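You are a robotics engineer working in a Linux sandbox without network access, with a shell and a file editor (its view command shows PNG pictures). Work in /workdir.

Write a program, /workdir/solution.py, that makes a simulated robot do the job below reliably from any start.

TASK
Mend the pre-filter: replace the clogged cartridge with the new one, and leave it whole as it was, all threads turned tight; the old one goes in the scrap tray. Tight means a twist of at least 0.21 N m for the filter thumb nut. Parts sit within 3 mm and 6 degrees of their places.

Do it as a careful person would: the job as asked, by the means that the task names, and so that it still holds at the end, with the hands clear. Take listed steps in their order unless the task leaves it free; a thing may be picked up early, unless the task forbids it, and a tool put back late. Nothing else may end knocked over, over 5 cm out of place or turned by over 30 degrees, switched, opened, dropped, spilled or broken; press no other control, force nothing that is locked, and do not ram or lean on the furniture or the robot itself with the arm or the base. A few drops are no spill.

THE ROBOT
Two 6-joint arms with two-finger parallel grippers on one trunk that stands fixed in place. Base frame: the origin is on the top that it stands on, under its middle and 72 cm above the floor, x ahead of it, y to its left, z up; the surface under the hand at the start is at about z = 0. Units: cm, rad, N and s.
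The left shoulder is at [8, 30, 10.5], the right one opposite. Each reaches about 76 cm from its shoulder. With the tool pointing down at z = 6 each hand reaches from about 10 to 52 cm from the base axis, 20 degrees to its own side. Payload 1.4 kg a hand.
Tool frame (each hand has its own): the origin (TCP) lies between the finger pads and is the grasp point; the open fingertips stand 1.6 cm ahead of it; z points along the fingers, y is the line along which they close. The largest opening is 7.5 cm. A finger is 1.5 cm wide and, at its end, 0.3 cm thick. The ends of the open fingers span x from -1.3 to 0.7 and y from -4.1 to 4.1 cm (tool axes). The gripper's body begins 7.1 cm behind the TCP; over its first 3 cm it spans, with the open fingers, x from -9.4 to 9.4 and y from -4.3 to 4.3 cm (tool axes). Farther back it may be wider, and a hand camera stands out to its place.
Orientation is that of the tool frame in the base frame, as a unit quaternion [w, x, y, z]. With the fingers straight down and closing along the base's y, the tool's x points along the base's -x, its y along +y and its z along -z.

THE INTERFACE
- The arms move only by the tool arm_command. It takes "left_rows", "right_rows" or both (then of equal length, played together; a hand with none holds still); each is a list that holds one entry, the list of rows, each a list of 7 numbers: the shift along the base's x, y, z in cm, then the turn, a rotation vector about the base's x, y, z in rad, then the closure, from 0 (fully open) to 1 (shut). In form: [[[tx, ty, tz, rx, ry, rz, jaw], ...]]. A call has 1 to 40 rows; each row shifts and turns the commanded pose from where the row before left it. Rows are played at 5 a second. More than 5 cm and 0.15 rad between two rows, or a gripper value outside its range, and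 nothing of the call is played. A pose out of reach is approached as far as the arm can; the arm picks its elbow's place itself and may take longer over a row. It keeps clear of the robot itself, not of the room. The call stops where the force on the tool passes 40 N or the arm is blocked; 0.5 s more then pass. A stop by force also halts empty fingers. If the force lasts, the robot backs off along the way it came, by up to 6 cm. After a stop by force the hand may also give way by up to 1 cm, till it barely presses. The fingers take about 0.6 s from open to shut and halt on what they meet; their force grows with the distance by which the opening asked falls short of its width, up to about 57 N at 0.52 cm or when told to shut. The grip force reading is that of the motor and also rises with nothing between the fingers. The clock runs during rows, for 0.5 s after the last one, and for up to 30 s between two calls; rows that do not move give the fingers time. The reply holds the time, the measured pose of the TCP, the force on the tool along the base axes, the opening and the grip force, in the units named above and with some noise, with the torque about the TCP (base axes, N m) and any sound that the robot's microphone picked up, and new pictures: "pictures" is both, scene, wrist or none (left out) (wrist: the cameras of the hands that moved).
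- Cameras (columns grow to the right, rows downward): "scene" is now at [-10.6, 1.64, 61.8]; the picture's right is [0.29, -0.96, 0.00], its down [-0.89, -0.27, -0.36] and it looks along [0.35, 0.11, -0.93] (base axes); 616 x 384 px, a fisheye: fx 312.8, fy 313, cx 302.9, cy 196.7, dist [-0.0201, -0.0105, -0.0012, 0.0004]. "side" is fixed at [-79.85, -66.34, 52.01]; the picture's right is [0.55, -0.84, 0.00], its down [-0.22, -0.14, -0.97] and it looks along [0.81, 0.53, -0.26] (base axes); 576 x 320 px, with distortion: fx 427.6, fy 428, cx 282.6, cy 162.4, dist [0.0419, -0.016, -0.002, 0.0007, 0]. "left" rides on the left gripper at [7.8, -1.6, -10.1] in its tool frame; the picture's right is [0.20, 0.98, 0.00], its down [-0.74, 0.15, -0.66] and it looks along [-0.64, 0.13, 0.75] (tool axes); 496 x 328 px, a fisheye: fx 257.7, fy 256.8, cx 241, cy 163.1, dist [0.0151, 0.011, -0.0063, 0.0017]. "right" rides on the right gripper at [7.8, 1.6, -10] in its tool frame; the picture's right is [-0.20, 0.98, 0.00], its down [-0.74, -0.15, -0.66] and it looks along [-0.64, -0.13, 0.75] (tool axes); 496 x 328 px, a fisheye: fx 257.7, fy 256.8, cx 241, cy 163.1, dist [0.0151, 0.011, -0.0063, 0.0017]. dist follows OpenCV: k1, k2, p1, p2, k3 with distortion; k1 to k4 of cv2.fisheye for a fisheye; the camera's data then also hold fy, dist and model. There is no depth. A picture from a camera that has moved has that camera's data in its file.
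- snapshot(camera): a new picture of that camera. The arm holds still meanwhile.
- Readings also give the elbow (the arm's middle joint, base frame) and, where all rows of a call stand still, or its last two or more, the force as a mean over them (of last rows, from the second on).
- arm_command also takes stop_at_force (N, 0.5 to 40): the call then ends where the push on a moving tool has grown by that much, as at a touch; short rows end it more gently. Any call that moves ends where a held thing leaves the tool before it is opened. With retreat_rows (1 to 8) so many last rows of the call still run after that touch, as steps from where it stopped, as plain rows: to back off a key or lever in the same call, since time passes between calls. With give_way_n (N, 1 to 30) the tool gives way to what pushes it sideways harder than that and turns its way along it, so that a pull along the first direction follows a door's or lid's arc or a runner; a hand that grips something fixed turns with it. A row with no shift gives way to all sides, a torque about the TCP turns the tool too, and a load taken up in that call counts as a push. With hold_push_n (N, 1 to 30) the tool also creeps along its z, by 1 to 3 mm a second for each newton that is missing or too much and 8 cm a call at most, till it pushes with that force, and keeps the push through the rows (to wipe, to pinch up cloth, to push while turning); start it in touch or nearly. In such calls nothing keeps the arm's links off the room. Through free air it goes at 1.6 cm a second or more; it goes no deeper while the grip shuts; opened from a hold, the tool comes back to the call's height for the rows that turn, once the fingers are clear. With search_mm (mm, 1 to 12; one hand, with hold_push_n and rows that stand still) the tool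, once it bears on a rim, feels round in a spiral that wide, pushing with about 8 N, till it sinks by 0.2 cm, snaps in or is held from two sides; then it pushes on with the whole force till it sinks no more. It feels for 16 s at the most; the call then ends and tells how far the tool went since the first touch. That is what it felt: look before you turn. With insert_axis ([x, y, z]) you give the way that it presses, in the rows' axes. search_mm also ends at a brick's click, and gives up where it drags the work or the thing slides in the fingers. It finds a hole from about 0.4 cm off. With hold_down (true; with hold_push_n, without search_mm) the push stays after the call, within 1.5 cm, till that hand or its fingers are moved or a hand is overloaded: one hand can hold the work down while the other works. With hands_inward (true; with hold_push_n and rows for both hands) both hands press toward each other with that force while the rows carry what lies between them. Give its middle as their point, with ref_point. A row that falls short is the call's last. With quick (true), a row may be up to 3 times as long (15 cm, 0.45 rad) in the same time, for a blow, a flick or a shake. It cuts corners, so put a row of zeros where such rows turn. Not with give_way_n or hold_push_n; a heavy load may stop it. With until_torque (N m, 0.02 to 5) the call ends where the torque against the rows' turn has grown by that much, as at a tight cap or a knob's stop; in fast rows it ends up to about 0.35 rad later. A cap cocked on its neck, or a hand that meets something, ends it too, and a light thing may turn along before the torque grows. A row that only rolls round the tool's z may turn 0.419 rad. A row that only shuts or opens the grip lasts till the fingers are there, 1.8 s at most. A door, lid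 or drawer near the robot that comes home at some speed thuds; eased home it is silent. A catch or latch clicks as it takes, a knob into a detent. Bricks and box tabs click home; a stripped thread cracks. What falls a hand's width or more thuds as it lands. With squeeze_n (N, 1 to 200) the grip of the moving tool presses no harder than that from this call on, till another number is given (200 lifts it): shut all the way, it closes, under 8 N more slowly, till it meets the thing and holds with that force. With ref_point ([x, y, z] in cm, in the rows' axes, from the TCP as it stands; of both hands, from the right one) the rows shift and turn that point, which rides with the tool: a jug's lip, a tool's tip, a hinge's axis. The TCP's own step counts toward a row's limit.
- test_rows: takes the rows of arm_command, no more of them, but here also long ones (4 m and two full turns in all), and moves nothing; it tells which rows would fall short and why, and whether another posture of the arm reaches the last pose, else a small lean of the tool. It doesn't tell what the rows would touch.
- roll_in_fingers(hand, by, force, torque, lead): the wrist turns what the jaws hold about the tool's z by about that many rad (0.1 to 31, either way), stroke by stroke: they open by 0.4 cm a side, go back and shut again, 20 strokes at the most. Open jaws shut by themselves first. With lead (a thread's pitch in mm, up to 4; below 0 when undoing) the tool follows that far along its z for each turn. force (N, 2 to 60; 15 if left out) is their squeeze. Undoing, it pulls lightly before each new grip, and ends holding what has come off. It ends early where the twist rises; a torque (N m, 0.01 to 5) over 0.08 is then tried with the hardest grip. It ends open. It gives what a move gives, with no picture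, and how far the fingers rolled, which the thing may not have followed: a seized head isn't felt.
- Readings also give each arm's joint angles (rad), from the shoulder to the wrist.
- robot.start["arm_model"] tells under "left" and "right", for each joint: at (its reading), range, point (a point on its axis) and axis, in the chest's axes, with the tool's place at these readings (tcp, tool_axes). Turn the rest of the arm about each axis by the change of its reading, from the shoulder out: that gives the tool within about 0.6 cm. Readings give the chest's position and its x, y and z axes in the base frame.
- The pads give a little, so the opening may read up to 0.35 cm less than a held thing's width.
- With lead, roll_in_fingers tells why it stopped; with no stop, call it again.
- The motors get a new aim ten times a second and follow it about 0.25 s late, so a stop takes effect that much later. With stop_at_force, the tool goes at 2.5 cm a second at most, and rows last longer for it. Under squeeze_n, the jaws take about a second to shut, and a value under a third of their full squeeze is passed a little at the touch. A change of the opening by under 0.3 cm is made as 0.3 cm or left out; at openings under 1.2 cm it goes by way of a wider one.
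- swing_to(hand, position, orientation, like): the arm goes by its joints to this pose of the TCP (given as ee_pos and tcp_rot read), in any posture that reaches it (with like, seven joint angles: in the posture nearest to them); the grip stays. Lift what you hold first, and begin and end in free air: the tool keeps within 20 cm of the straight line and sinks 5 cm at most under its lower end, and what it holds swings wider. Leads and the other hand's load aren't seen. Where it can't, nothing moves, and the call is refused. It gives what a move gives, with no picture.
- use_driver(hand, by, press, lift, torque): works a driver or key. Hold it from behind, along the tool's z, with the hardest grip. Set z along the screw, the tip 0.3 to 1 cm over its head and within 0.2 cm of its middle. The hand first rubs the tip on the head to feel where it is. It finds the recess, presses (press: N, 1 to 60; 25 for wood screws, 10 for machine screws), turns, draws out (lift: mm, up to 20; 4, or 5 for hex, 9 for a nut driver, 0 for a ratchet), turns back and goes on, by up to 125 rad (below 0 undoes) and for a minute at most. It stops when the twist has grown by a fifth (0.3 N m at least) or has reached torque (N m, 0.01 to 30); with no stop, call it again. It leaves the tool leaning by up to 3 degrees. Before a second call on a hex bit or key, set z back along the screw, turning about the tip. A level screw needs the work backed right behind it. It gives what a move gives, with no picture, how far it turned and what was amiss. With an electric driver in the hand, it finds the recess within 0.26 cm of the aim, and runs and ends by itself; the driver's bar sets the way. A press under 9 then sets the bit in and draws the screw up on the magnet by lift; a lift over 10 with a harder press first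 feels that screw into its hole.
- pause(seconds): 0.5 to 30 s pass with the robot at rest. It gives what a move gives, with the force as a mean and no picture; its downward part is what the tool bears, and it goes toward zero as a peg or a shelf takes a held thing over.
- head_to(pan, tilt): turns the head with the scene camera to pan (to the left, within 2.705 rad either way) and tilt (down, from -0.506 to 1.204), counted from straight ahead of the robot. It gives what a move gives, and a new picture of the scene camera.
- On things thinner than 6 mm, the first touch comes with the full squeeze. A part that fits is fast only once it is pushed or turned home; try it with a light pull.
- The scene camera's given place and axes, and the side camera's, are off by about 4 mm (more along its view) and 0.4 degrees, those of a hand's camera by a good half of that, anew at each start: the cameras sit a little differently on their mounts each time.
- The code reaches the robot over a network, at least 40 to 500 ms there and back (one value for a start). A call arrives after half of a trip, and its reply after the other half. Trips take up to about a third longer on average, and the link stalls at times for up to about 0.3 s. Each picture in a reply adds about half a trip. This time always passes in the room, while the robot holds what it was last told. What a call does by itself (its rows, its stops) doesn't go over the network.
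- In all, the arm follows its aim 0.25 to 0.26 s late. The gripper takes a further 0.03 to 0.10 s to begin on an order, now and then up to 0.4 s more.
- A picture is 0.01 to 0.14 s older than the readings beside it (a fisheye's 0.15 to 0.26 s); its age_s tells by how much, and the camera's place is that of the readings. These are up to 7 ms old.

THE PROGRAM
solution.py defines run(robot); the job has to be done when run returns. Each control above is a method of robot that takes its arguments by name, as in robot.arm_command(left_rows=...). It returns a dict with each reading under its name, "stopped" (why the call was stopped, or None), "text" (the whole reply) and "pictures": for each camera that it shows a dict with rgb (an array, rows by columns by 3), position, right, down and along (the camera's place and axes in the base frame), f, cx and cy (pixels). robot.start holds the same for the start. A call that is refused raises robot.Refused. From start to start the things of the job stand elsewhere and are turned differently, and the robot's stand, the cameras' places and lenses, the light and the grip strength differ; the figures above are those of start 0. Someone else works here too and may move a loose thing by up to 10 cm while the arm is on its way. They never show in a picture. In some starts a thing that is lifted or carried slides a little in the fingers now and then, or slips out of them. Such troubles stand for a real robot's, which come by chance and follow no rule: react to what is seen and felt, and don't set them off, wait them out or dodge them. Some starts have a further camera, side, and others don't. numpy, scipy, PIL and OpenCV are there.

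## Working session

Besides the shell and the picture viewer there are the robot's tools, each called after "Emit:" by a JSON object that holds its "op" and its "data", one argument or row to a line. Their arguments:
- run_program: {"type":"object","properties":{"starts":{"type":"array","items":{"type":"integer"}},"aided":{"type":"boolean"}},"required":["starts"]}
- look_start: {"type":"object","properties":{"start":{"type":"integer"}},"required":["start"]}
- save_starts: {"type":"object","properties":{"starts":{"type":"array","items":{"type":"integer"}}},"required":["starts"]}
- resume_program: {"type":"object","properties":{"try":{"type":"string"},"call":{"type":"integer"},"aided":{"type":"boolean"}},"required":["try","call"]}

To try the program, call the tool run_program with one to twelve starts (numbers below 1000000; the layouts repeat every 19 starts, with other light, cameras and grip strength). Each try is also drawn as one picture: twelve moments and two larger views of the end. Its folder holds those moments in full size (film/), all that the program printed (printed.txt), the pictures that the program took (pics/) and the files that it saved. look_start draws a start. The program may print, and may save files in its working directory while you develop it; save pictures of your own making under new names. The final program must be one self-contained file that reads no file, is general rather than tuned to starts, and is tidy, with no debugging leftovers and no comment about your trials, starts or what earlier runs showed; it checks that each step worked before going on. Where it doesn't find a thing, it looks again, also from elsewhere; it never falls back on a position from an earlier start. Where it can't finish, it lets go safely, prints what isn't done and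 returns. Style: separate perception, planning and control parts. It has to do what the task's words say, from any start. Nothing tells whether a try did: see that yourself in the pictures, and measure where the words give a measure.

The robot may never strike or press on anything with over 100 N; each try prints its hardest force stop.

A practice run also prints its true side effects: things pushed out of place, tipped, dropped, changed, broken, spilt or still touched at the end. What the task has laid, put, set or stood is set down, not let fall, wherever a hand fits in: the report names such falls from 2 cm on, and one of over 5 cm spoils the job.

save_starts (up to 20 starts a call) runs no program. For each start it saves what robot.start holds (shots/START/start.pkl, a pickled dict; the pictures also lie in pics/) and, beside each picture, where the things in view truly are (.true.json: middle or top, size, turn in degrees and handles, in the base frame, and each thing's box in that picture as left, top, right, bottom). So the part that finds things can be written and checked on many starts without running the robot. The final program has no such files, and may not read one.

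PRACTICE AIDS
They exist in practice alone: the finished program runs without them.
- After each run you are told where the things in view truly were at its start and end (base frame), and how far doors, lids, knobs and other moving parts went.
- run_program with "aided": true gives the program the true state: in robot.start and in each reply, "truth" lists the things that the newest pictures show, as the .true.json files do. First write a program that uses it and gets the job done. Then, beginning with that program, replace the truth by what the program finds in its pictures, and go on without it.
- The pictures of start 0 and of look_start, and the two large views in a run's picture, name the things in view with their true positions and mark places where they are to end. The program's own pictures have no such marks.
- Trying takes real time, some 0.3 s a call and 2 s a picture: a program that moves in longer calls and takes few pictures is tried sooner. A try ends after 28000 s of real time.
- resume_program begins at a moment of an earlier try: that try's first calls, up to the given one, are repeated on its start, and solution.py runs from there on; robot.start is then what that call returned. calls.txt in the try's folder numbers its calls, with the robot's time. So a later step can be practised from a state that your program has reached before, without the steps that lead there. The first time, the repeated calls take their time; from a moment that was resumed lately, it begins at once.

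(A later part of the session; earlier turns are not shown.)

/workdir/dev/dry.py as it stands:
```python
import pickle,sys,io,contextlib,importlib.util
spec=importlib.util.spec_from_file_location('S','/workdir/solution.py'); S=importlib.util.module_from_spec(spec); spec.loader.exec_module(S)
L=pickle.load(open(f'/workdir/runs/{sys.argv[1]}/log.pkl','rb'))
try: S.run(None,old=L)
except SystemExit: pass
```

```bash
cd /workdir/dev; python dry.py 017_start25 | grep -n -m3 -B3 'mismatch' | cut -c1-160
```

```text
186-   #361 t=615.5 feel [ 9.26 14.54 12.85] 1.28 1.20 -> True moved [ 1.51 -3.32 -3.21] F [2.3, -1.6, 5.2] w 5.44
187-   #363 t=617.5 feel [ 9.63 14.06 12.73] 1.16 1.20 -> False moved [-2.78  1.39 -3.76] F [0.3, 0.6, 2.4] w 5.44
188-   #363 t=617.5 slide_down  -> None rest 2.9 off [-1.33  0.76]
189:!! replay mismatch 366 arm_command test_rows
```

Emit:
{"op": "run_program", "data": {
  "starts": [39,40,41,42,43,44,45,46,47,48,49,50],
  "aided": false
}}

```text
start 39: the program ran to its end; ended at 966 s after 510 calls; force stops 0; side effects: none; picture: runs/018_start39/film.png
truly, at the start (base frame, cm): water filter base middle [19.3, -18.1, 6.6], turned -123.0 degrees; new cartridge middle [18.0, 4.0, 3.5], turned -109.0 degrees; filter barrel middle [19.3, -18.1, 6.6], turned -123.0 degrees; filter cover middle [19.3, -18.1, 10.3], turned -123.0 degrees; filter thumb nut middle [19.3, -18.1, 11.7], turned -123.0 degrees; rod cap middle [19.3, -18.1, 13.3], turned -123.0 degrees; clogged cartridge middle [19.3, -18.1, 6.0], turned -123.0 degrees; scrap tray top [20.5, -40.0, 0.4], turned -90.0 degrees; water filter leaflet middle [41.0, -20.2, 13.3], turned -93.0 degrees; scrap tray middle [20.5, -40.0, 1.3], turned -90.0 degrees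; blue cartridge tray middle [18.0, 4.0, 1.1], turned -109.0 degrees; odds and ends drawer middle [67.7, -28.8, 30.4], slid to 0.0 (shut 0.0, open 9.0); rubber bands drawer middle [67.7, -19.6, 30.4], slid to 0.0 (shut 0.0, open 9.0); rechargeable battery middle [66.3, -30.5, 38.1], turned 90.0 degrees; spare batteries drawer middle [67.7, -28.8, 37.0], slid to 0.0 (shut 0.0, open 9.0)
truly, at the end (base frame, cm): water filter base middle [19.3, -18.1, 6.6], turned -123.0 degrees; new cartridge middle [19.2, -18.2, 6.0], turned -165.0 degrees; filter barrel middle [19.3, -18.1, 6.6], turned -177.0 degrees; filter cover middle [19.2, -18.1, 10.3], turned -127.0 degrees; filter thumb nut middle [19.3, -18.1, 11.7], turned -69.0 degrees; rod cap middle [19.3, -18.1, 13.3], turned -123.0 degrees; clogged cartridge middle [19.4, -39.3, 3.4], turned -152.0 degrees; scrap tray top [20.5, -40.0, 0.4], turned -90.0 degrees; scrap tray middle [20.5, -40.0, 1.3], turned -90.0 degrees; water filter leaflet middle [41.0, -20.2, 13.3], turned -93.0 degrees
truly, parts that move: odds and ends drawer slides from 0 (shut) to 90 (open) mm: 0 at the start, 0 to 0 on the way, 0 at the end; rubber bands drawer slides from 0 (shut) to 90 (open) mm: 0 at the start, 0 to 0 on the way, 0 at the end; spare batteries drawer slides from 0 (shut) to 90 (open) mm: 0 at the start, 0 to 0 on the way, 0 at the end; hose washers drawer slides from 0 (shut) to 90 (open) mm: 0 at the start, 0 to 0 on the way, 0 at the end
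#441 stroke t=870.7 [ 19.43 -18.07  12.89] w 4.64 T 0.02 undone -0.1
   #444 t=873.5 settle [ 19.32 -18.05  12.95] 0.08 -> None err [ 0.44 -0.5  -0.22]
   #450 t=880.5 shut 50 -> None w 2.82
   #467 t=899.1 tighten -0.42 1.08 -> (True 0.53) 5 2 7 4 3 2 6 25 26 28 24 30 25 28 30 31 28 32 32 34 27 35 35 35
== #470 t=901.3 mount cap
      #472 fit r2.5 d [ 0.   -0.06 -0.07] s0.95 n26
   #472 t=907.0 locate_part cap -> None [10.23 -4.43  0.04]
   grip cap pitch 0.10 turn 0.00 from [10.23 -4.43  0.04] to [ 19.32 -18.05  12.4 ]
   #476 t=911.6 settle [10.23 -4.43  1.94] 0.12 -> None err [0.09 0.29 0.55]
   #477 t=913.7 shut 30.00 -> None w 1.68
   #478 t=916.0 pick cap ([ 19.32 -18.05  12.4 ] 1.50) -> None [ 0.25 -0.01  1.85] w 1.68
      #481 fit r2.5 d [ 0.02 -0.11 -0.06] s0.88 n156
   #481 t=921.8 locate_filter  -> None [ 19.34 -18.06   0.  ] true None
   #484 t=925.3 feel [ 19.38 -18.02  15.77] 0.10 1.00 -> False moved [ 0.92 -0.18 -0.76] F [-0.1, -1.1, 1.3] w 1.68
      #485 peck level 7.1 off [-0.13 -0.67] drift [-0.12 -0.75] F [2.4, 0.7, 2.7] w 1.68
   #485 t=927.5 trim [ 19.38 -18.02  15.67] -> None err [ 0.41 -0.64  0.09] F 2.7 bias [-2.1  -0.51 -1.75 -0.93 -3.11 -6.  ]
      #486 peck level -1.0 off [0.31 3.75] drift [-0.13  0.2 ] F [2.8, 0.6, 8.5] w 1.68
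      held fit d [-0.21  0.09 -0.13] turn [-0.01 -0.1   0.  ] s0.82 n27
   #488 t=932.8 measure_grasp 0.03 -> None [0.26 0.   1.76] w 1.68
      #489 peck level -0.3 off [ 0.35 -0.73] drift [-0.17 -0.53] F [1.2, 1.3, 9.3] w 1.68
      #490 peck level -0.2 off [0.83 1.5 ] drift [0.18 0.7 ] F [1.6, 1.1, 8.0] w 1.68
      #491 peck level -5.5 off [-0.81  0.28] drift [-0.01  0.12] F [1.2, 1.6, 2.4] w 1.68
   #492 t=943.5 feel [ 19.33 -18.07  14.18] 0.50 1.20 -> True moved [-0.26 -0.02  1.29] F [1.6, 1.1, 6.4] w 1.68
   #492 t=943.5 slide_down  -> None rest 1.3 off [-0.79 -0.29]
      #494 t=945.9 arm_command  heard: snap
   #498 t=950.9 release  -> None ['new', 'sea', 'bar', 'cov', 'thu', 'cap'] [ 19.34 -39.46   0.35]
== #499 t=950.9 check 
      #501 fit r2.5 d [-0.05  0.05 -0.03] s0.85 n175
   #501 t=953.5 locate_filter  -> None [ 19.31 -18.04   0.  ] true None
      #504 fit r0.5 d [-0.02  0.03 -0.  ] s0.80 n77
      #507 fit r0.5 d [0.02 0.02 0.01] s0.88 n35
The filter is whole and tight, with the new cartridge in it.
== #508 t=959.1 leave 
== #508 t=959.1 recover 
   #509 t=961.4 recover  -> None ['new', 'sea', 'bar', 'cov', 'thu', 'cap'] {'clo': array([ 19.34, -39.46,   0.35])}
calls 511 time 966.4

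start 40: the program ran to its end; ended at 916 s after 513 calls; force stops 0; side effects: none; picture: runs/018_start40/film.png
truly, at the start (base frame, cm): water filter base middle [17.2, 9.6, 6.6], turned -61.0 degrees; new cartridge middle [20.5, 30.0, 3.5], turned -90.0 degrees; cartridge seal middle [17.2, 9.6, 9.6], turned -61.0 degrees; filter barrel middle [17.2, 9.6, 6.6], turned -61.0 degrees; filter cover middle [17.2, 9.6, 10.3], turned -61.0 degrees; filter thumb nut middle [17.2, 9.6, 11.7], turned -61.0 degrees; rod cap middle [17.2, 9.6, 13.3], turned -61.0 degrees; clogged cartridge middle [17.2, 9.6, 6.0], turned -61.0 degrees; scrap tray top [20.5, -20.0, 0.4], turned -90.0 degrees; blue cartridge tray middle [20.5, 30.0, 1.1], turned -90.0 degrees; scrap tray middle [20.5, -20.0, 1.3], turned -90.0 degrees; water filter leaflet middle [47.5, 0.4, 13.3], turned -85.0 degrees; rechargeable battery middle [64.2, 20.5, 31.5], turned 90.0 degrees; flat batteries drawer middle [67.7, 18.8, 30.4], slid to 0.0 (shut 0.0, open 9.0); spare pegs drawer middle [67.7, 9.6, 30.4], slid to 0.0 (shut 0.0, open 9.0); odds and ends drawer middle [67.7, -8.8, 30.4], slid to 0.0 (shut 0.0, open 9.0)
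truly, at the end (base frame, cm): water filter base middle [17.2, 9.6, 6.6], turned -61.0 degrees; new cartridge middle [17.2, 9.5, 6.0], turned 141.0 degrees; cartridge seal middle [17.2, 9.6, 9.6], turned -60.0 degrees; filter barrel middle [17.2, 9.6, 6.6], turned -63.0 degrees; filter cover middle [17.2, 9.6, 10.3], turned -65.0 degrees; filter thumb nut middle [17.2, 9.6, 11.7], turned -4.0 degrees; rod cap middle [17.2, 9.6, 13.3], turned -61.0 degrees; clogged cartridge middle [19.9, -18.9, 3.4], turned -72.0 degrees; scrap tray top [20.5, -20.0, 0.4], turned -90.0 degrees; blue cartridge tray middle [20.5, 30.0, 1.1], turned -90.0 degrees; scrap tray middle [20.5, -20.0, 1.3], turned -90.0 degrees
truly, parts that move: flat batteries drawer slides from 0 (shut) to 90 (open) mm: 0 at the start, 0 to 0 on the way, 0 at the end; spare pegs drawer slides from 0 (shut) to 90 (open) mm: 0 at the start, 0 to 0 on the way, 0 at the end; odds and ends drawer slides from 0 (shut) to 90 (open) mm: 0 at the start, 0 to 0 on the way, 0 at the end; spare batteries drawer slides from 0 (shut) to 90 (open) mm: 0 at the start, 0 to 0 on the way, 0 at the end; coat buttons drawer slides from 0 (shut) to 90 (open) mm: 0 at the start, 0 to 0 on the way, 0 at the end
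e stopped in row 26 (left hand): the torque grew by the amount asked; the commanded pose is now the measured one
      #437 stroke t=815.9 [17.2   9.09 12.92] w 2.73 T 0.2 undone 2.7
      #438 stroke t=818.4 [17.43  8.98 12.82] w 4.63 T -0.01 undone -0.2
   #441 t=821.0 settle [17.33  9.22 12.95] 0.08 -> None err [-1.05  0.04 -0.21]
   #447 t=828.0 shut 50 -> None w 2.77
   #468 t=850.5 tighten -2.31 -0.72 -> (True -1.37) 2 3 10 13 21 23 22 24 24 23 23 27 23 27 28 23 28 27 28 28 31 34 31 38
== #471 t=852.7 mount cap
      #473 fit r2.5 d [-0.05 -0.    0.02] s0.97 n26
   #473 t=859.0 locate_part cap -> None [33.05 29.15 -0.08]
   grip cap pitch 0.00 turn 0.00 from [33.05 29.15 -0.08] to [17.33  9.22 12.4 ]
   #480 t=866.1 settle [33.05 29.15  1.82] 0.12 -> None err [ 0.25 -0.18 -0.35]
   #481 t=868.2 shut 30.00 -> None w 1.71
   #482 t=870.6 pick cap ([17.33  9.22 12.4 ] 1.50) -> None [-0.04  0.01  1.8 ] w 1.71
      #485 fit r2.5 d [ 0.03  0.06 -0.05] s0.91 n138
   #485 t=876.8 locate_filter  -> None [17.35  9.25  0.  ] true None
   #488 t=880.0 feel [17.33  9.28 15.7 ] 0.10 1.00 -> False moved [-0.32 -0.41 -0.35] F [-1.7, -0.3, 1.6] w 1.71
      #489 peck level 6.4 off [-0.7   0.95] drift [-0.61  0.98] F [1.5, -2.3, 2.1] w 1.71
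   #489 t=882.1 trim [17.33  9.28 15.6 ] -> None err [ 0.56  1.   -0.58] F 2.1 bias [-2.78 -2.08 -1.32 -1.11  0.13 -3.99]
      #490 peck level -0.8 off [0.92 3.66] drift [0.48 0.21] F [2.3, -1.5, 7.4] w 1.71
      held fit d [-0.03  0.03 -0.1 ] turn [-0.06 -0.29  0.  ] s0.83 n30
   #492 t=887.3 measure_grasp 0.03 -> None [-0.04  0.01  1.73] w 1.71
      #493 peck level -5.4 off [-0.44  0.07] drift [-0.07  0.36] F [1.8, -2.8, 2.8] w 1.71
   #494 t=891.4 feel [17.29  9.31 14.13] 0.50 1.20 -> True moved [0.07 0.23 1.35] F [2.7, -2.4, 6.0] w 1.71
   #494 t=891.4 slide_down  -> None rest 1.4 off [-0.3  0.3]
      #497 t=895.0 arm_command  heard: snap
   #501 t=900.0 release  -> None ['new', 'sea', 'bar', 'cov', 'thu', 'cap'] [ 20.12 -19.22   0.  ]
== #502 t=900.0 check 
      #504 fit r2.5 d [-0.05  0.01 -0.03] s0.90 n168
   #504 t=902.6 locate_filter  -> None [17.34  9.27  0.  ] true None
      #507 fit r0.5 d [-0.05  0.02  0.01] s0.87 n70
      #510 fit r0.5 d [ 0.    0.01 -0.02] s0.79 n33
The filter is whole and tight, with the new cartridge in it.
== #511 t=907.9 leave 
== #511 t=907.9 recover 
   #512 t=910.2 recover  -> None ['new', 'sea', 'bar', 'cov', 'thu', 'cap'] {'clo': array([ 20.12, -19.22,   0.  ])}
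calls 514 time 916.0

start 41: the program ran to its end; ended at 960 s after 489 calls; force stops 0; side effects: none; picture: runs/018_start41/film.png
truly, at the start (base frame, cm): water filter base middle [15.3, 9.9, 6.6], turned -104.0 degrees; new cartridge middle [20.4, 29.9, 3.5], turned -89.0 degrees; cartridge seal middle [15.3, 9.9, 9.6], turned -104.0 degrees; filter barrel middle [15.3, 9.9, 6.6], turned -104.0 degrees; filter cover middle [15.3, 9.9, 10.3], turned -104.0 degrees; filter thumb nut middle [15.3, 9.9, 11.7], turned -104.0 degrees; rod cap middle [15.3, 9.9, 13.3], turned -104.0 degrees; clogged cartridge middle [15.3, 9.9, 6.0], turned -104.0 degrees; scrap tray top [21.6, -19.4, 0.4], turned -93.0 degrees; blue cartridge tray middle [20.4, 29.9, 1.1], turned -89.0 degrees; scrap tray middle [21.6, -19.4, 1.3], turned -93.0 degrees; water filter leaflet middle [45.0, 0.5, 13.3], turned -107.0 degrees; flat batteries drawer middle [67.7, 18.8, 30.4], slid to 0.0 (shut 0.0, open 9.0); spare pegs drawer middle [67.7, 9.6, 30.4], slid to 0.0 (shut 0.0, open 9.0); odds and ends drawer middle [67.7, -8.8, 30.4], slid to 0.0 (shut 0.0, open 9.0); coat buttons drawer middle [67.7, 18.8, 37.0], slid to 0.0 (shut 0.0, open 9.0)
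truly, at the end (base frame, cm): water filter base middle [15.3, 9.9, 6.6], turned -104.0 degrees; new cartridge middle [15.3, 9.9, 6.0], turned 137.0 degrees; cartridge seal middle [15.3, 9.9, 9.6], turned -106.0 degrees; filter barrel middle [15.3, 9.9, 6.6], turned -105.0 degrees; filter cover middle [15.3, 9.9, 10.3], turned -107.0 degrees; filter thumb nut middle [15.3, 9.9, 11.7], turned -37.0 degrees; rod cap middle [15.3, 9.9, 13.3], turned -102.0 degrees; clogged cartridge middle [21.1, -18.1, 3.4], turned -111.0 degrees; scrap tray top [21.6, -19.4, 0.4], turned -93.0 degrees; blue cartridge tray middle [20.4, 29.9, 1.1], turned -89.0 degrees; scrap tray middle [21.6, -19.4, 1.3], turned -93.0 degrees
truly, parts that move: flat batteries drawer slides from 0 (shut) to 90 (open) mm: 0 at the start, 0 to 0 on the way, 0 at the end; spare pegs drawer slides from 0 (shut) to 90 (open) mm: 0 at the start, 0 to 0 on the way, 0 at the end; odds and ends drawer slides from 0 (shut) to 90 (open) mm: 0 at the start, 0 to 0 on the way, 0 at the end; coat buttons drawer slides from 0 (shut) to 90 (open) mm: 0 at the start, 0 to 0 on the way, 0 at the end; spare batteries drawer slides from 0 (shut) to 90 (open) mm: 0 at the start, 0 to 0 on the way, 0 at the end
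ured one stopped in row 23 (left hand): the torque grew by the amount asked; the commanded pose is now the measured one
      #422 stroke t=861.3 [15.01 10.06 12.99] w 2.73 T 0.09 undone 2.8
      #423 stroke t=863.8 [15.2  10.1  12.98] w 4.64 T 0.0 undone -0.0
   #423 t=863.8 settle [15.2  10.09 12.95] 0.08 -> None err [-0.05  0.05  0.3 ]
   #429 t=871.2 shut 50 -> None w 2.89
   #448 t=894.1 tighten -2.18 -0.79 -> (True -1.39) 3 3 5 2 7 19 17 22 22 23 26 23 28 25 23 28 25 25 28 30 30 35 34 34
== #451 t=896.6 mount cap
      #453 fit r2.5 d [-0.06 -0.01 -0.03] s0.96 n25
   #453 t=902.8 locate_part cap -> None [28.98 20.09 -0.06]
   grip cap pitch 0.10 turn 0.00 from [28.98 20.09 -0.06] to [15.2  10.09 12.4 ]
   #457 t=907.9 settle [28.98 20.09  1.84] 0.12 -> None err [-0.12 -0.08  0.64]
   #458 t=910.1 shut 30.00 -> None w 1.68
   #459 t=912.5 pick cap ([15.2  10.09 12.4 ] 1.50) -> None [0.14 0.   1.83] w 1.68
      #462 fit r2.5 d [0.03 0.02 0.01] s0.87 n131
   #462 t=918.3 locate_filter  -> None [15.21 10.1   0.  ] true None
   #465 t=922.0 feel [15.19 10.15 15.74] 0.10 1.00 -> False moved [-0.02 -0.14 -0.44] F [0.3, -2.7, 2.3] w 1.68
      #466 peck level 7.3 off [ 0.06 -0.32] drift [ 0.04 -0.23] F [0.2, -1.4, 1.6] w 1.68
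   #466 t=924.3 trim [15.19 10.15 15.64] -> None err [-0.19 -0.13  0.32] F 1.6 bias [-2.13 -2.2   1.92 -3.5  -2.69 -1.33]
      #467 peck level -0.8 off [0.07 2.97] drift [-0.4  -0.45] F [1.2, -1.0, 7.9] w 1.68
      held fit d [ 0.11  0.07 -0.11] turn [ 0.01 -0.04  0.  ] s0.90 n25
   #469 t=929.9 measure_grasp 0.03 -> None [0.12 0.01 1.77] w 1.68
      #470 peck level -5.8 off [-0.61 -0.09] drift [-1.07 -0.46] F [2.2, -2.0, 3.0] w 1.68
   #471 t=934.2 feel [15.23 10.14 14.18] 0.50 1.20 -> True moved [-1.04  0.72  1.01] F [1.6, -2.2, 5.1] w 1.68
   #471 t=934.2 slide_down  -> None rest 1.0 off [-0.4   0.25]
      #473 t=936.9 arm_command  heard: snap
   #477 t=942.3 release  -> None ['new', 'sea', 'bar', 'cov', 'thu', 'cap'] [ 20.6  -18.02   0.  ]
== #478 t=942.3 check 
      #480 fit r2.5 d [-0.01 -0.    0.01] s0.89 n167
   #480 t=945.4 locate_filter  -> None [15.15 10.1   0.  ] true None
      #483 fit r0.5 d [-0.04 -0.    0.02] s0.82 n68
      #486 fit r0.5 d [-0.03 -0.02  0.01] s0.85 n33
The filter is whole and tight, with the new cartridge in it.
== #487 t=951.7 leave 
== #487 t=951.7 recover 
   #488 t=954.2 recover  -> None ['new', 'sea', 'bar', 'cov', 'thu', 'cap'] {'clo': array([ 20.6 , -18.02,   0.  ])}
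calls 490 time 960.1

start 42: the program ran to its end; ended at 898 s after 495 calls; force stops 0; side effects: none; picture: runs/018_start42/film.png
truly, at the start (base frame, cm): water filter base middle [24.0, 31.3, 6.6], turned 154.0 degrees; new cartridge middle [12.1, 5.8, 3.5], turned 77.0 degrees; filter barrel middle [24.0, 31.3, 6.6], turned 154.0 degrees; filter cover middle [24.0, 31.3, 10.3], turned 154.0 degrees; filter thumb nut middle [24.0, 31.3, 11.7], turned 154.0 degrees; rod cap middle [24.0, 31.3, 13.3], turned 154.0 degrees; clogged cartridge middle [24.0, 31.3, 6.0], turned 154.0 degrees; scrap tray top [9.5, 50.0, 0.4], turned 90.0 degrees; blue cartridge tray middle [12.1, 5.8, 1.1], turned 77.0 degrees; scrap tray middle [9.5, 50.0, 1.3], turned 90.0 degrees
truly, at the end (base frame, cm): water filter base middle [24.0, 31.3, 6.6], turned 154.0 degrees; new cartridge middle [23.9, 31.3, 6.0], turned 160.0 degrees; filter barrel middle [24.0, 31.3, 6.6], turned 154.0 degrees; filter cover middle [23.9, 31.3, 10.3], turned 159.0 degrees; filter thumb nut middle [24.0, 31.3, 11.7], turned 154.0 degrees; rod cap middle [24.0, 31.3, 13.3], turned 156.0 degrees; clogged cartridge middle [9.3, 48.4, 3.4], turned -128.0 degrees; scrap tray top [9.5, 50.0, 0.4], turned 90.0 degrees; scrap tray middle [9.5, 50.0, 1.3], turned 90.0 degrees; water filter leaflet middle [-14.7, 31.6, 13.3], turned 82.0 degrees
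72 T 0.11 undone 2.8
      #427 stroke t=804.1 [24.22 31.08 12.88] w 4.62 T -0.03 undone -0.3
   #429 t=805.9 settle [24.09 31.09 12.95] 0.08 -> None err [-0.41 -0.17 -0.62]
   #435 t=812.7 shut 50 -> None w 2.72
   #451 t=830.4 tighten -1.24 0.41 -> (True -0.12) -5 1 2 1 4 2 4 5 24 24 25 28 25 25 27 31 28 28 31 30 28 35 30 36
== #454 t=832.5 mount cap
      #456 fit r2.5 d [-0.06 -0.04 -0.04] s0.94 n26
   #456 t=838.2 locate_part cap -> None [24.77 47.99 -0.07]
   grip cap pitch 0.10 turn 0.00 from [24.77 47.99 -0.07] to [24.09 31.09 12.4 ]
   #461 t=843.7 settle [24.77 47.99  1.83] 0.12 -> None err [-0.95  0.47 -0.39]
   #462 t=845.8 shut 30.00 -> None w 1.67
   #463 t=848.1 pick cap ([24.09 31.09 12.4 ] 1.50) -> None [ 0.16 -0.    1.83] w 1.67
      #466 fit r2.5 d [-0.1  -0.03  0.04] s0.69 n137
   #466 t=853.8 locate_filter  -> None [24.07 31.1   0.  ] true None
   #469 t=857.4 feel [24.06 31.1  15.74] 0.10 1.00 -> False moved [-0.22  0.13 -0.54] F [2.5, -1.3, 1.8] w 1.67
      #470 peck level 7.5 off [1.22 0.59] drift [1.25 0.65] F [3.3, 1.8, 2.0] w 1.67
   #470 t=859.5 trim [24.06 31.1  15.64] -> None err [1.21 0.72 0.46] F 2.0 bias [ 0.93 -3.4   2.79 -1.31  0.9  -0.97]
      #471 peck level -1.3 off [-0.34  2.6 ] drift [-0.78 -0.89] F [1.1, 2.2, 8.5] w 1.67
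      held fit d [-0.3  -0.27 -0.13] turn [-0.01 -0.11  0.  ] s0.63 n28
   #473 t=864.9 measure_grasp 0.03 -> None [ 0.18 -0.03  1.72] w 1.67
      #474 peck level -0.0 off [ 1.2  -0.13] drift [-0.03 -1.05] F [1.8, 0.3, 8.8] w 1.67
      #475 peck level -0.1 off [-0.74  1.42] drift [-0.95  0.4 ] F [2.4, 1.3, 7.5] w 1.67
      #476 peck level -5.4 off [-1.23 -0.25] drift [-1.43 -0.27] F [2.0, 0.6, 3.2] w 1.67
   #477 t=875.7 feel [24.09 31.13 14.12] 0.50 1.20 -> True moved [-1.35 -0.33  1.35] F [2.3, 1.4, 6.9] w 1.67
   #477 t=875.7 slide_down  -> None rest 1.4 off [-1.03 -0.28]
      #479 t=878.1 arm_command  heard: snap
   #483 t=883.1 release  -> None ['new', 'sea', 'bar', 'cov', 'thu', 'cap'] [ 9.19 48.32  0.27]
== #484 t=883.1 check 
      #486 fit r2.5 d [-0.03  0.07  0.02] s0.77 n175
   #486 t=885.9 locate_filter  -> None [24.06 31.1   0.  ] true None
      #489 fit r0.5 d [0.   0.05 0.  ] s0.69 n73
      #492 fit r0.5 d [ 0.14  0.01 -0.09] s0.87 n34
The filter is whole and tight, with the new cartridge in it.
== #493 t=891.5 leave 
== #493 t=891.5 recover 
   #494 t=893.8 recover  -> None ['new', 'sea', 'bar', 'cov', 'thu', 'cap'] {'clo': array([ 9.19, 48.32,  0.27])}
calls 496 time 897.6

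start 43: the program ran to its end; ended at 972 s after 577 calls; force stops 0; side effects: none; picture: runs/018_start43/film.png
truly, at the start (base frame, cm): water filter base middle [11.4, 2.6, 6.6], turned -101.0 degrees; new cartridge middle [18.2, 23.5, 3.5], turned -88.0 degrees; cartridge seal middle [11.4, 2.6, 9.6], turned -101.0 degrees; filter barrel middle [11.4, 2.6, 6.6], turned -101.0 degrees; filter cover middle [11.4, 2.6, 10.3], turned -101.0 degrees; filter thumb nut middle [11.4, 2.6, 11.7], turned -101.0 degrees; rod cap middle [11.4, 2.6, 13.3], turned -101.0 degrees; clogged cartridge middle [11.4, 2.6, 6.0], turned -101.0 degrees; scrap tray top [20.9, -18.6, 0.4], turned -89.0 degrees; scrap tray middle [20.9, -18.6, 1.3], turned -89.0 degrees; blue cartridge tray middle [18.2, 23.5, 1.1], turned -88.0 degrees; water filter leaflet middle [47.1, 3.0, 13.3], turned -99.0 degrees; flat batteries drawer middle [67.7, 18.8, 30.4], slid to 0.0 (shut 0.0, open 9.0); spare pegs drawer middle [67.7, 9.6, 30.4], slid to 0.0 (shut 0.0, open 9.0); coat buttons drawer middle [67.7, 18.8, 37.0], slid to 0.0 (shut 0.0, open 9.0); odds and ends drawer middle [67.7, -8.8, 30.4], slid to 0.0 (shut 0.0, open 9.0)
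truly, at the end (base frame, cm): water filter base middle [11.4, 2.6, 6.6], turned -101.0 degrees; new cartridge middle [11.4, 2.6, 6.0], turned 154.0 degrees; cartridge seal middle [11.4, 2.6, 9.6], turned -100.0 degrees; filter barrel middle [11.3, 2.6, 6.6], turned -102.0 degrees; filter cover middle [30.7, 34.2, 0.8], turned -15.0 degrees; filter thumb nut middle [30.2, 24.1, 0.6], turned -35.0 degrees; rod cap middle [24.6, 13.5, 0.9], turned -140.0 degrees; clogged cartridge middle [20.3, -17.4, 3.4], turned -95.0 degrees; scrap tray top [20.9, -18.6, 0.4], turned -89.0 degrees; blue cartridge tray middle [18.2, 23.5, 1.1], turned -88.0 degrees; scrap tray middle [20.9, -18.6, 1.3], turned -89.0 degrees
truly, parts that move: flat batteries drawer slides from 0 (shut) to 90 (open) mm: 0 at the start, 0 to 0 on the way, 0 at the end; spare pegs drawer slides from 0 (shut) to 90 (open) mm: 0 at the start, 0 to 0 on the way, 0 at the end; coat buttons drawer slides from 0 (shut) to 90 (open) mm: 0 at the start, 0 to 0 on the way, 0 at the end; odds and ends drawer slides from 0 (shut) to 90 (open) mm: 0 at the start, 0 to 0 on the way, 0 at the end; spare batteries drawer slides from 0 (shut) to 90 (open) mm: 0 at the start, 0 to 0 on the way, 0 at the end; rubber bands drawer slides from 0 (shut) to 90 (open) mm: 0 at the start, 0 to 0 on the way, 0 at the end

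      held fit d [0.09 0.09 0.07] turn [-0.07 -1.22 -0.  ] s0.89 n97
   #530 t=899.7 measure_grasp 0.03 -> None [0.19 0.01 2.28] w 5.66
      #531 peck level -0.1 off [ 1.21 -0.07] drift [ 0.61 -1.43] F [1.6, -2.0, 5.7] w 5.66
      #532 peck level -7.4 off [-1.47 -0.11] drift [-0.28 -1.3 ] F [2.2, -3.6, 1.9] w 5.66
   #534 t=908.2 feel [11.7   2.35 14.05] 2.66 1.20 -> True moved [ -1.5   -0.05 -12.66] F [1.1, -3.5, 5.2] w 5.66
   #536 t=910.7 feel [11.76  2.06 12.99] 1.59 1.20 -> True moved [-2.16  2.67 -2.46] F [1.1, -2.3, 8.4] w 5.66
   #538 t=913.4 feel [11.64  2.65 12.94] 1.55 1.20 -> True moved [-1.34 -1.25 -1.72] F [2.1, -2.7, 5.1] w 5.66
   #540 t=915.9 feel [11.94  2.4  12.97] 1.58 1.20 -> True moved [-2.07  0.5  -2.49] F [-0.5, -3.1, 8.4] w 5.66
   #542 t=918.3 feel [11.45  2.3  12.92] 1.53 1.20 -> True moved [-0.18  0.62 -1.89] F [1.3, -1.3, 8.0] w 5.66
   #544 t=921.0 feel [11.81  1.81 12.93] 1.54 1.20 -> True moved [-2.18  5.21 -2.17] F [-0.4, -1.3, 8.8] w 5.66
   #546 t=924.0 feel [11.59  2.89 12.91] 1.52 1.20 -> True moved [ 0.45 -3.34 -1.65] F [-0.7, -4.1, 4.5] w 5.66
   #548 t=926.8 feel [11.76  2.06 12.95] 1.56 1.20 -> True moved [-0.8   2.98 -2.23] F [0.1, -1.9, 9.0] w 5.66
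   #551 t=930.7 feel [11.64  2.65 12.92] 1.53 1.20 -> True moved [ 0.25 -1.21 -5.02] F [-0.5, -2.8, 8.2] w 5.66
   #554 t=934.8 feel [11.88  2.7  12.62] 1.23 1.20 -> True moved [-1.8  -1.56  0.81] F [-0.4, -3.5, 9.5] w 5.66
   #557 t=939.2 feel [11.39  2.6  12.9 ] 1.51 1.20 -> True moved [ 0.15 -1.03 -1.9 ] F [1.3, -1.8, 9.3] w 5.66
   #560 t=943.5 feel [11.75  2.11 12.91] 1.52 1.20 -> True moved [-1.76  3.1  -5.58] F [-0.6, -2.3, 11.2] w 5.66
   #562 t=946.5 feel [11.64  2.65 12.55] 1.16 1.20 -> True moved [-0.11 -1.2  -1.24] F [-1.4, -4.1, 8.3] w 5.66
!! #562 t=946.5 TROUBLE the cover does not reach its seat
Could not put on the cover: the cover does not reach its seat.
Not done: put on the cover; put on the thumb nut; tighten the thumb nut; put on the cap; check the filter
== #563 t=946.5 leave 
== #563 t=946.5 recover 
      #565 t=949.6 snapshot  taken
   #573 t=963.6 feel [30.7  33.96  3.89] 3.60 0.40 -> True moved [  0.3    1.44 -17.28] F [1.6, -0.1, 9.7] w 5.66
   #576 t=967.4 release  -> None ['new', 'sea', 'bar'] [30.71 34.13 -0.13]
   #576 t=967.4 recover  -> None ['new', 'sea', 'bar'] {'cap': array([24.79, 13.38, -0.07]), 'thu': array([30.3 , 24.03, -0.09]), 'clo': array([ 20.63, -17.53,   0.  ]), 'cov': array([30.71, 34.13, -0.13])}
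calls 578 time 972.2

start 44: the program ran to its end; ended at 989 s after 504 calls; force stops 0; side effects: none; picture: runs/018_start44/film.png
truly, at the start (base frame, cm): water filter base middle [9.6, 14.1, 6.6], turned -82.0 degrees; new cartridge middle [19.8, 29.8, 3.5], turned -89.0 degrees; cartridge seal middle [9.6, 14.1, 9.6], turned -82.0 degrees; filter barrel middle [9.6, 14.1, 6.6], turned -82.0 degrees; filter cover middle [9.6, 14.1, 10.3], turned -82.0 degrees; filter thumb nut middle [9.6, 14.1, 11.7], turned -82.0 degrees; rod cap middle [9.6, 14.1, 13.3], turned -82.0 degrees; clogged cartridge middle [9.6, 14.1, 6.0], turned -82.0 degrees; scrap tray top [23.0, -18.9, 0.4], turned -87.0 degrees; scrap tray middle [23.0, -18.9, 1.3], turned -87.0 degrees; blue cartridge tray middle [19.8, 29.8, 1.1], turned -89.0 degrees; water filter leaflet middle [48.1, -5.1, 13.3], turned -92.0 degrees; flat batteries drawer middle [67.7, 18.8, 30.4], slid to 0.0 (shut 0.0, open 9.0); coat buttons drawer middle [67.7, 18.8, 37.0], slid to 0.0 (shut 0.0, open 9.0); spare pegs drawer middle [67.7, 9.6, 30.4], slid to 0.0 (shut 0.0, open 9.0); tap washers drawer middle [67.7, 9.6, 37.0], slid to 0.0 (shut 0.0, open 9.0)
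truly, at the end (base frame, cm): water filter base middle [9.6, 14.1, 6.6], turned -82.0 degrees; new cartridge middle [9.7, 14.1, 6.0], turned 151.0 degrees; cartridge seal middle [9.7, 14.1, 9.6], turned -83.0 degrees; filter barrel middle [9.6, 14.0, 6.6], turned -84.0 degrees; filter cover middle [9.6, 14.1, 10.3], turned -83.0 degrees; filter thumb nut middle [9.6, 14.1, 11.7], turned -21.0 degrees; rod cap middle [9.6, 14.1, 13.3], turned -85.0 degrees; clogged cartridge middle [22.3, -17.5, 3.4], turned -97.0 degrees; scrap tray top [23.0, -18.9, 0.4], turned -87.0 degrees; blue cartridge tray middle [19.8, 29.8, 1.1], turned -89.0 degrees; scrap tray middle [23.0, -18.9, 1.3], turned -87.0 degrees
truly, parts that move: flat batteries drawer slides from 0 (shut) to 90 (open) mm: 0 at the start, 0 to 0 on the way, 0 at the end; coat buttons drawer slides from 0 (shut) to 90 (open) mm: 0 at the start, 0 to 0 on the way, 0 at the end; spare pegs drawer slides from 0 (shut) to 90 (open) mm: 0 at the start, 0 to 0 on the way, 0 at the end; tap washers drawer slides from 0 (shut) to 90 (open) mm: 0 at the start, 0 to 0 on the way, 0 at the end
is now the measured one
      #434 stroke t=880.7 [ 9.62 14.27 12.89] w 2.81 T 0.1 undone 2.8
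      #435 stroke t=883.0 [ 9.54 14.07 12.88] w 4.61 T -0.02 undone 0.4
   #437 t=885.1 settle [ 9.5  14.13 12.96] 0.08 -> None err [ 0.24  0.45 -0.43]
   #443 t=892.8 shut 50 -> None w 2.7
   #462 t=916.6 tighten -1.98 -1.00 -> (True -1.60) 6 2 2 3 5 15 27 24 25 22 26 25 28 26 28 26 31 26 25 30 33 35 31 37
== #465 t=919.1 mount cap
      #467 fit r2.5 d [-0.12 -0.03 -0.02] s0.91 n26
   #467 t=925.2 locate_part cap -> None [26.12 13.53 -0.06]
   grip cap pitch 0.10 turn 0.00 from [26.12 13.53 -0.06] to [ 9.5  14.13 12.4 ]
   #471 t=930.5 settle [26.12 13.53  1.84] 0.12 -> None err [-0.04  0.89  0.12]
   #472 t=932.8 shut 30.00 -> None w 1.71
   #473 t=935.4 pick cap ([ 9.5  14.13 12.4 ] 1.50) -> None [0.21 0.   1.83] w 1.71
      #476 fit r2.5 d [ 0.01 -0.01 -0.06] s0.90 n153
   #476 t=941.5 locate_filter  -> None [ 9.5  14.13  0.  ] true None
   #479 t=945.6 feel [ 9.5  14.11 15.74] 0.10 1.00 -> False moved [-0.24 -0.81 -0.53] F [0.0, -2.5, 2.3] w 1.71
      #480 peck level 7.0 off [ 0.23 -0.22] drift [ 0.25 -0.14] F [1.4, -2.1, 1.6] w 1.71
   #480 t=947.9 trim [ 9.5  14.11 15.64] -> None err [-0.08 -0.28 -0.03] F 1.6 bias [-1.97  1.19 -1.22 -1.88 -1.72 -3.44]
      #481 peck level -0.8 off [-0.21  3.17] drift [-0.65 -0.27] F [1.9, -1.4, 10.2] w 1.71
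      held fit d [-0.18 -0.17 -0.12] turn [ 0.05 -0.03  0.  ] s0.81 n26
   #483 t=953.6 measure_grasp 0.03 -> None [ 0.22 -0.02  1.76] w 1.71
      #484 peck level 0.1 off [1.03 0.3 ] drift [-0.01  0.01] F [1.3, -1.4, 8.9] w 1.71
      #485 peck level -5.3 off [-1.17 -0.05] drift [-0.91 -0.02] F [1.5, -1.9, 4.3] w 1.71
   #486 t=961.5 feel [ 9.51 14.13 14.17] 0.50 1.20 -> True moved [-0.3   1.13  1.24] F [1.0, -0.9, 9.5] w 1.71
   #486 t=961.5 slide_down  -> None rest 1.2 off [-0.34  1.14]
      #488 t=964.2 arm_command  heard: snap
   #492 t=969.8 release  -> None ['new', 'sea', 'bar', 'cov', 'thu', 'cap'] [ 22.17 -17.68   0.  ]
== #493 t=969.8 check 
      #495 fit r2.5 d [-0.06  0.08 -0.  ] s0.80 n181
   #495 t=972.9 locate_filter  -> None [ 9.47 14.17  0.  ] true None
      #498 fit r0.5 d [-0.08  0.   -0.01] s0.87 n81
      #501 fit r0.5 d [-0.03  0.1   0.17] s0.66 n36
The filter is whole and tight, with the new cartridge in it.
== #502 t=979.5 leave 
== #502 t=979.5 recover 
   #503 t=982.2 recover  -> None ['new', 'sea', 'bar', 'cov', 'thu', 'cap'] {'clo': array([ 22.17, -17.68,   0.  ])}
calls 505 time 988.6

start 45: the program ran to its end; ended at 630 s after 634 calls; force stops 0; side effects: none; picture: runs/018_start45/film.png
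truly, at the start (base frame, cm): water filter base middle [18.2, -4.3, 6.6], turned -136.0 degrees; new cartridge middle [16.5, 19.3, 3.5], turned -82.0 degrees; filter barrel middle [18.2, -4.3, 6.6], turned -136.0 degrees; filter cover middle [18.2, -4.3, 10.3], turned -136.0 degrees; filter thumb nut middle [18.2, -4.3, 11.7], turned -136.0 degrees; rod cap middle [18.2, -4.3, 13.3], turned -136.0 degrees; clogged cartridge middle [18.2, -4.3, 6.0], turned -136.0 degrees; scrap tray top [21.7, -24.3, 0.4], turned -85.0 degrees; scrap tray middle [21.7, -24.3, 1.3], turned -85.0 degrees; water filter leaflet middle [42.1, -5.6, 13.3], turned -94.0 degrees; blue cartridge tray middle [16.5, 19.3, 1.1], turned -82.0 degrees; rechargeable battery middle [64.2, 15.5, 31.5], turned 90.0 degrees; flat batteries drawer middle [67.7, 13.8, 30.4], slid to 0.0 (shut 0.0, open 9.0); coat buttons drawer middle [67.7, 13.8, 37.0], slid to 0.0 (shut 0.0, open 9.0); spare pegs drawer middle [67.7, 4.6, 30.4], slid to 0.0 (shut 0.0, open 9.0); odds and ends drawer middle [67.7, -13.8, 30.4], slid to 0.0 (shut 0.0, open 9.0)
truly, at the end (base frame, cm): water filter base middle [18.2, -4.3, 6.6], turned -136.0 degrees; new cartridge middle [18.2, -4.3, 6.0], turned -94.0 degrees; cartridge seal middle [13.0, -39.4, 0.6], turned 142.0 degrees; filter barrel middle [37.3, -43.3, 3.6], turned 137.0 degrees; filter cover middle [8.5, -49.0, 0.8], turned 76.0 degrees; filter thumb nut middle [26.8, -45.7, 0.6], turned -162.0 degrees; rod cap middle [30.3, -36.1, 0.9], turned 146.0 degrees; clogged cartridge middle [20.6, -26.4, 3.4], turned -117.0 degrees; scrap tray top [21.7, -24.3, 0.4], turned -85.0 degrees; scrap tray middle [21.7, -24.3, 1.3], turned -85.0 degrees; blue cartridge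 tray middle [16.4, 19.3, 1.1], turned -82.0 degrees
truly, parts that move: flat batteries drawer slides from 0 (shut) to 90 (open) mm: 0 at the start, 0 to 0 on the way, 0 at the end; coat buttons drawer slides from 0 (shut) to 90 (open) mm: 0 at the start, 0 to 0 on the way, 0 at the end; spare pegs drawer slides from 0 (shut) to 90 (open) mm: 0 at the start, 0 to 0 on the way, 0 at the end; odds and ends drawer slides from 0 (shut) to 90 (open) mm: 0 at the start, 0 to 0 on the way, 0 at the end
 32, 33, 34, 35 (row 17: joint 4 at its end (1 is at the s
      #621 t=603.7 test_rows  right hand would fall short: row 21, 22, 23, 24, 25, 26, 27, 28, 29, 30, 31, 32, 33, 34, 35, 36, 37, 38 (row 21: joint 4 at its end (1 is at the shoul
      #622 t=603.7 test_rows  right hand would fall short: row 15, 16, 17, 18, 19, 20, 21, 22, 23, 24, 25, 26, 27, 28, 29, 30, 31, 32 (row 15: joint 4 at its end (1 is at the shoul
      #623 t=603.7 test_rows  right hand would fall short: row 20, 21, 22, 23, 24, 25, 26, 27, 28, 29, 30, 31, 32, 33, 34, 35, 36, 37, 38 (row 20: joint 4 at its end (1 is at the s
      #624 t=603.7 test_rows  right hand would fall short: row 14, 15, 16, 17, 18, 19, 21, 22, 23, 24 (row 14: the arm would meet the robot's body; short by 1.3 cm and 0.0 rad; no 
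      #625 t=603.7 test_rows  right hand would fall short: row 24, 25, 26, 28, 29, 30, 31 (row 24: the arm would meet the robot's body; short by 2.2 cm and 0.0 rad; no clear postur
      #626 t=603.7 test_rows  right hand would fall short: row 18, 19, 20, 21, 22, 23, 25, 26, 27, 28 (row 18: the arm would meet the robot's body; short by 1.7 cm and 0.0 rad; no 
      #628 t=603.7 test_rows  right hand would fall short: row 15, 16, 17, 18, 19, 20, 21, 22, 23, 24, 25, 26, 27, 28, 29, 30, 31, 32, 33 (row 15: joint 4 at its end (1 is at the s
      #629 t=603.7 test_rows  right hand would fall short: row 20, 21, 22, 23, 24, 25, 26, 27, 28, 29, 30, 31, 32, 33, 34, 35, 36, 37, 38 (row 20: joint 4 at its end (1 is at the s
      #630 t=603.7 test_rows  right hand would fall short: row 15, 16, 17, 18, 19, 20, 22, 23, 24, 25 (row 15: the arm would meet the robot's body; short by 2.3 cm and 0.0 rad; no 
      #631 t=603.7 test_rows  right hand would fall short: row 18, 19, 20, 21, 22, 23, 24, 25, 26, 27, 28, 29, 30, 31, 32, 33, 34, 35, 36, 37, 38 (row 18: the arm would meet the ro
!! #631 t=603.7 TROUBLE the arm cannot carry the seal to its place
Could not put on the seal: the arm cannot carry the seal to its place.
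Not done: put on the seal; put on the barrel; put on the cover; put on the thumb nut; tighten the thumb nut; put on the cap; check the filter
== #632 t=603.7 leave 
== #632 t=603.7 recover 
   #633 t=625.5 recover  -> None ['new'] {'cap': array([ 30.29, -36.03,   0.08]), 'thu': array([ 26.75, -45.56,   0.11]), 'cov': array([  8.46, -48.81,   0.05]), 'bar': array([ 37.25, -43.27,   0.17]), 'sea': array([ 13.09, -39.22,  -0.01]), 'clo': array([ 20.7 , -26.25,   0.4 ])}
calls 635 time 629.6

start 46: the program ran to its end; ended at 851 s after 512 calls; force stops 0; side effects: none; picture: runs/018_start46/film.png
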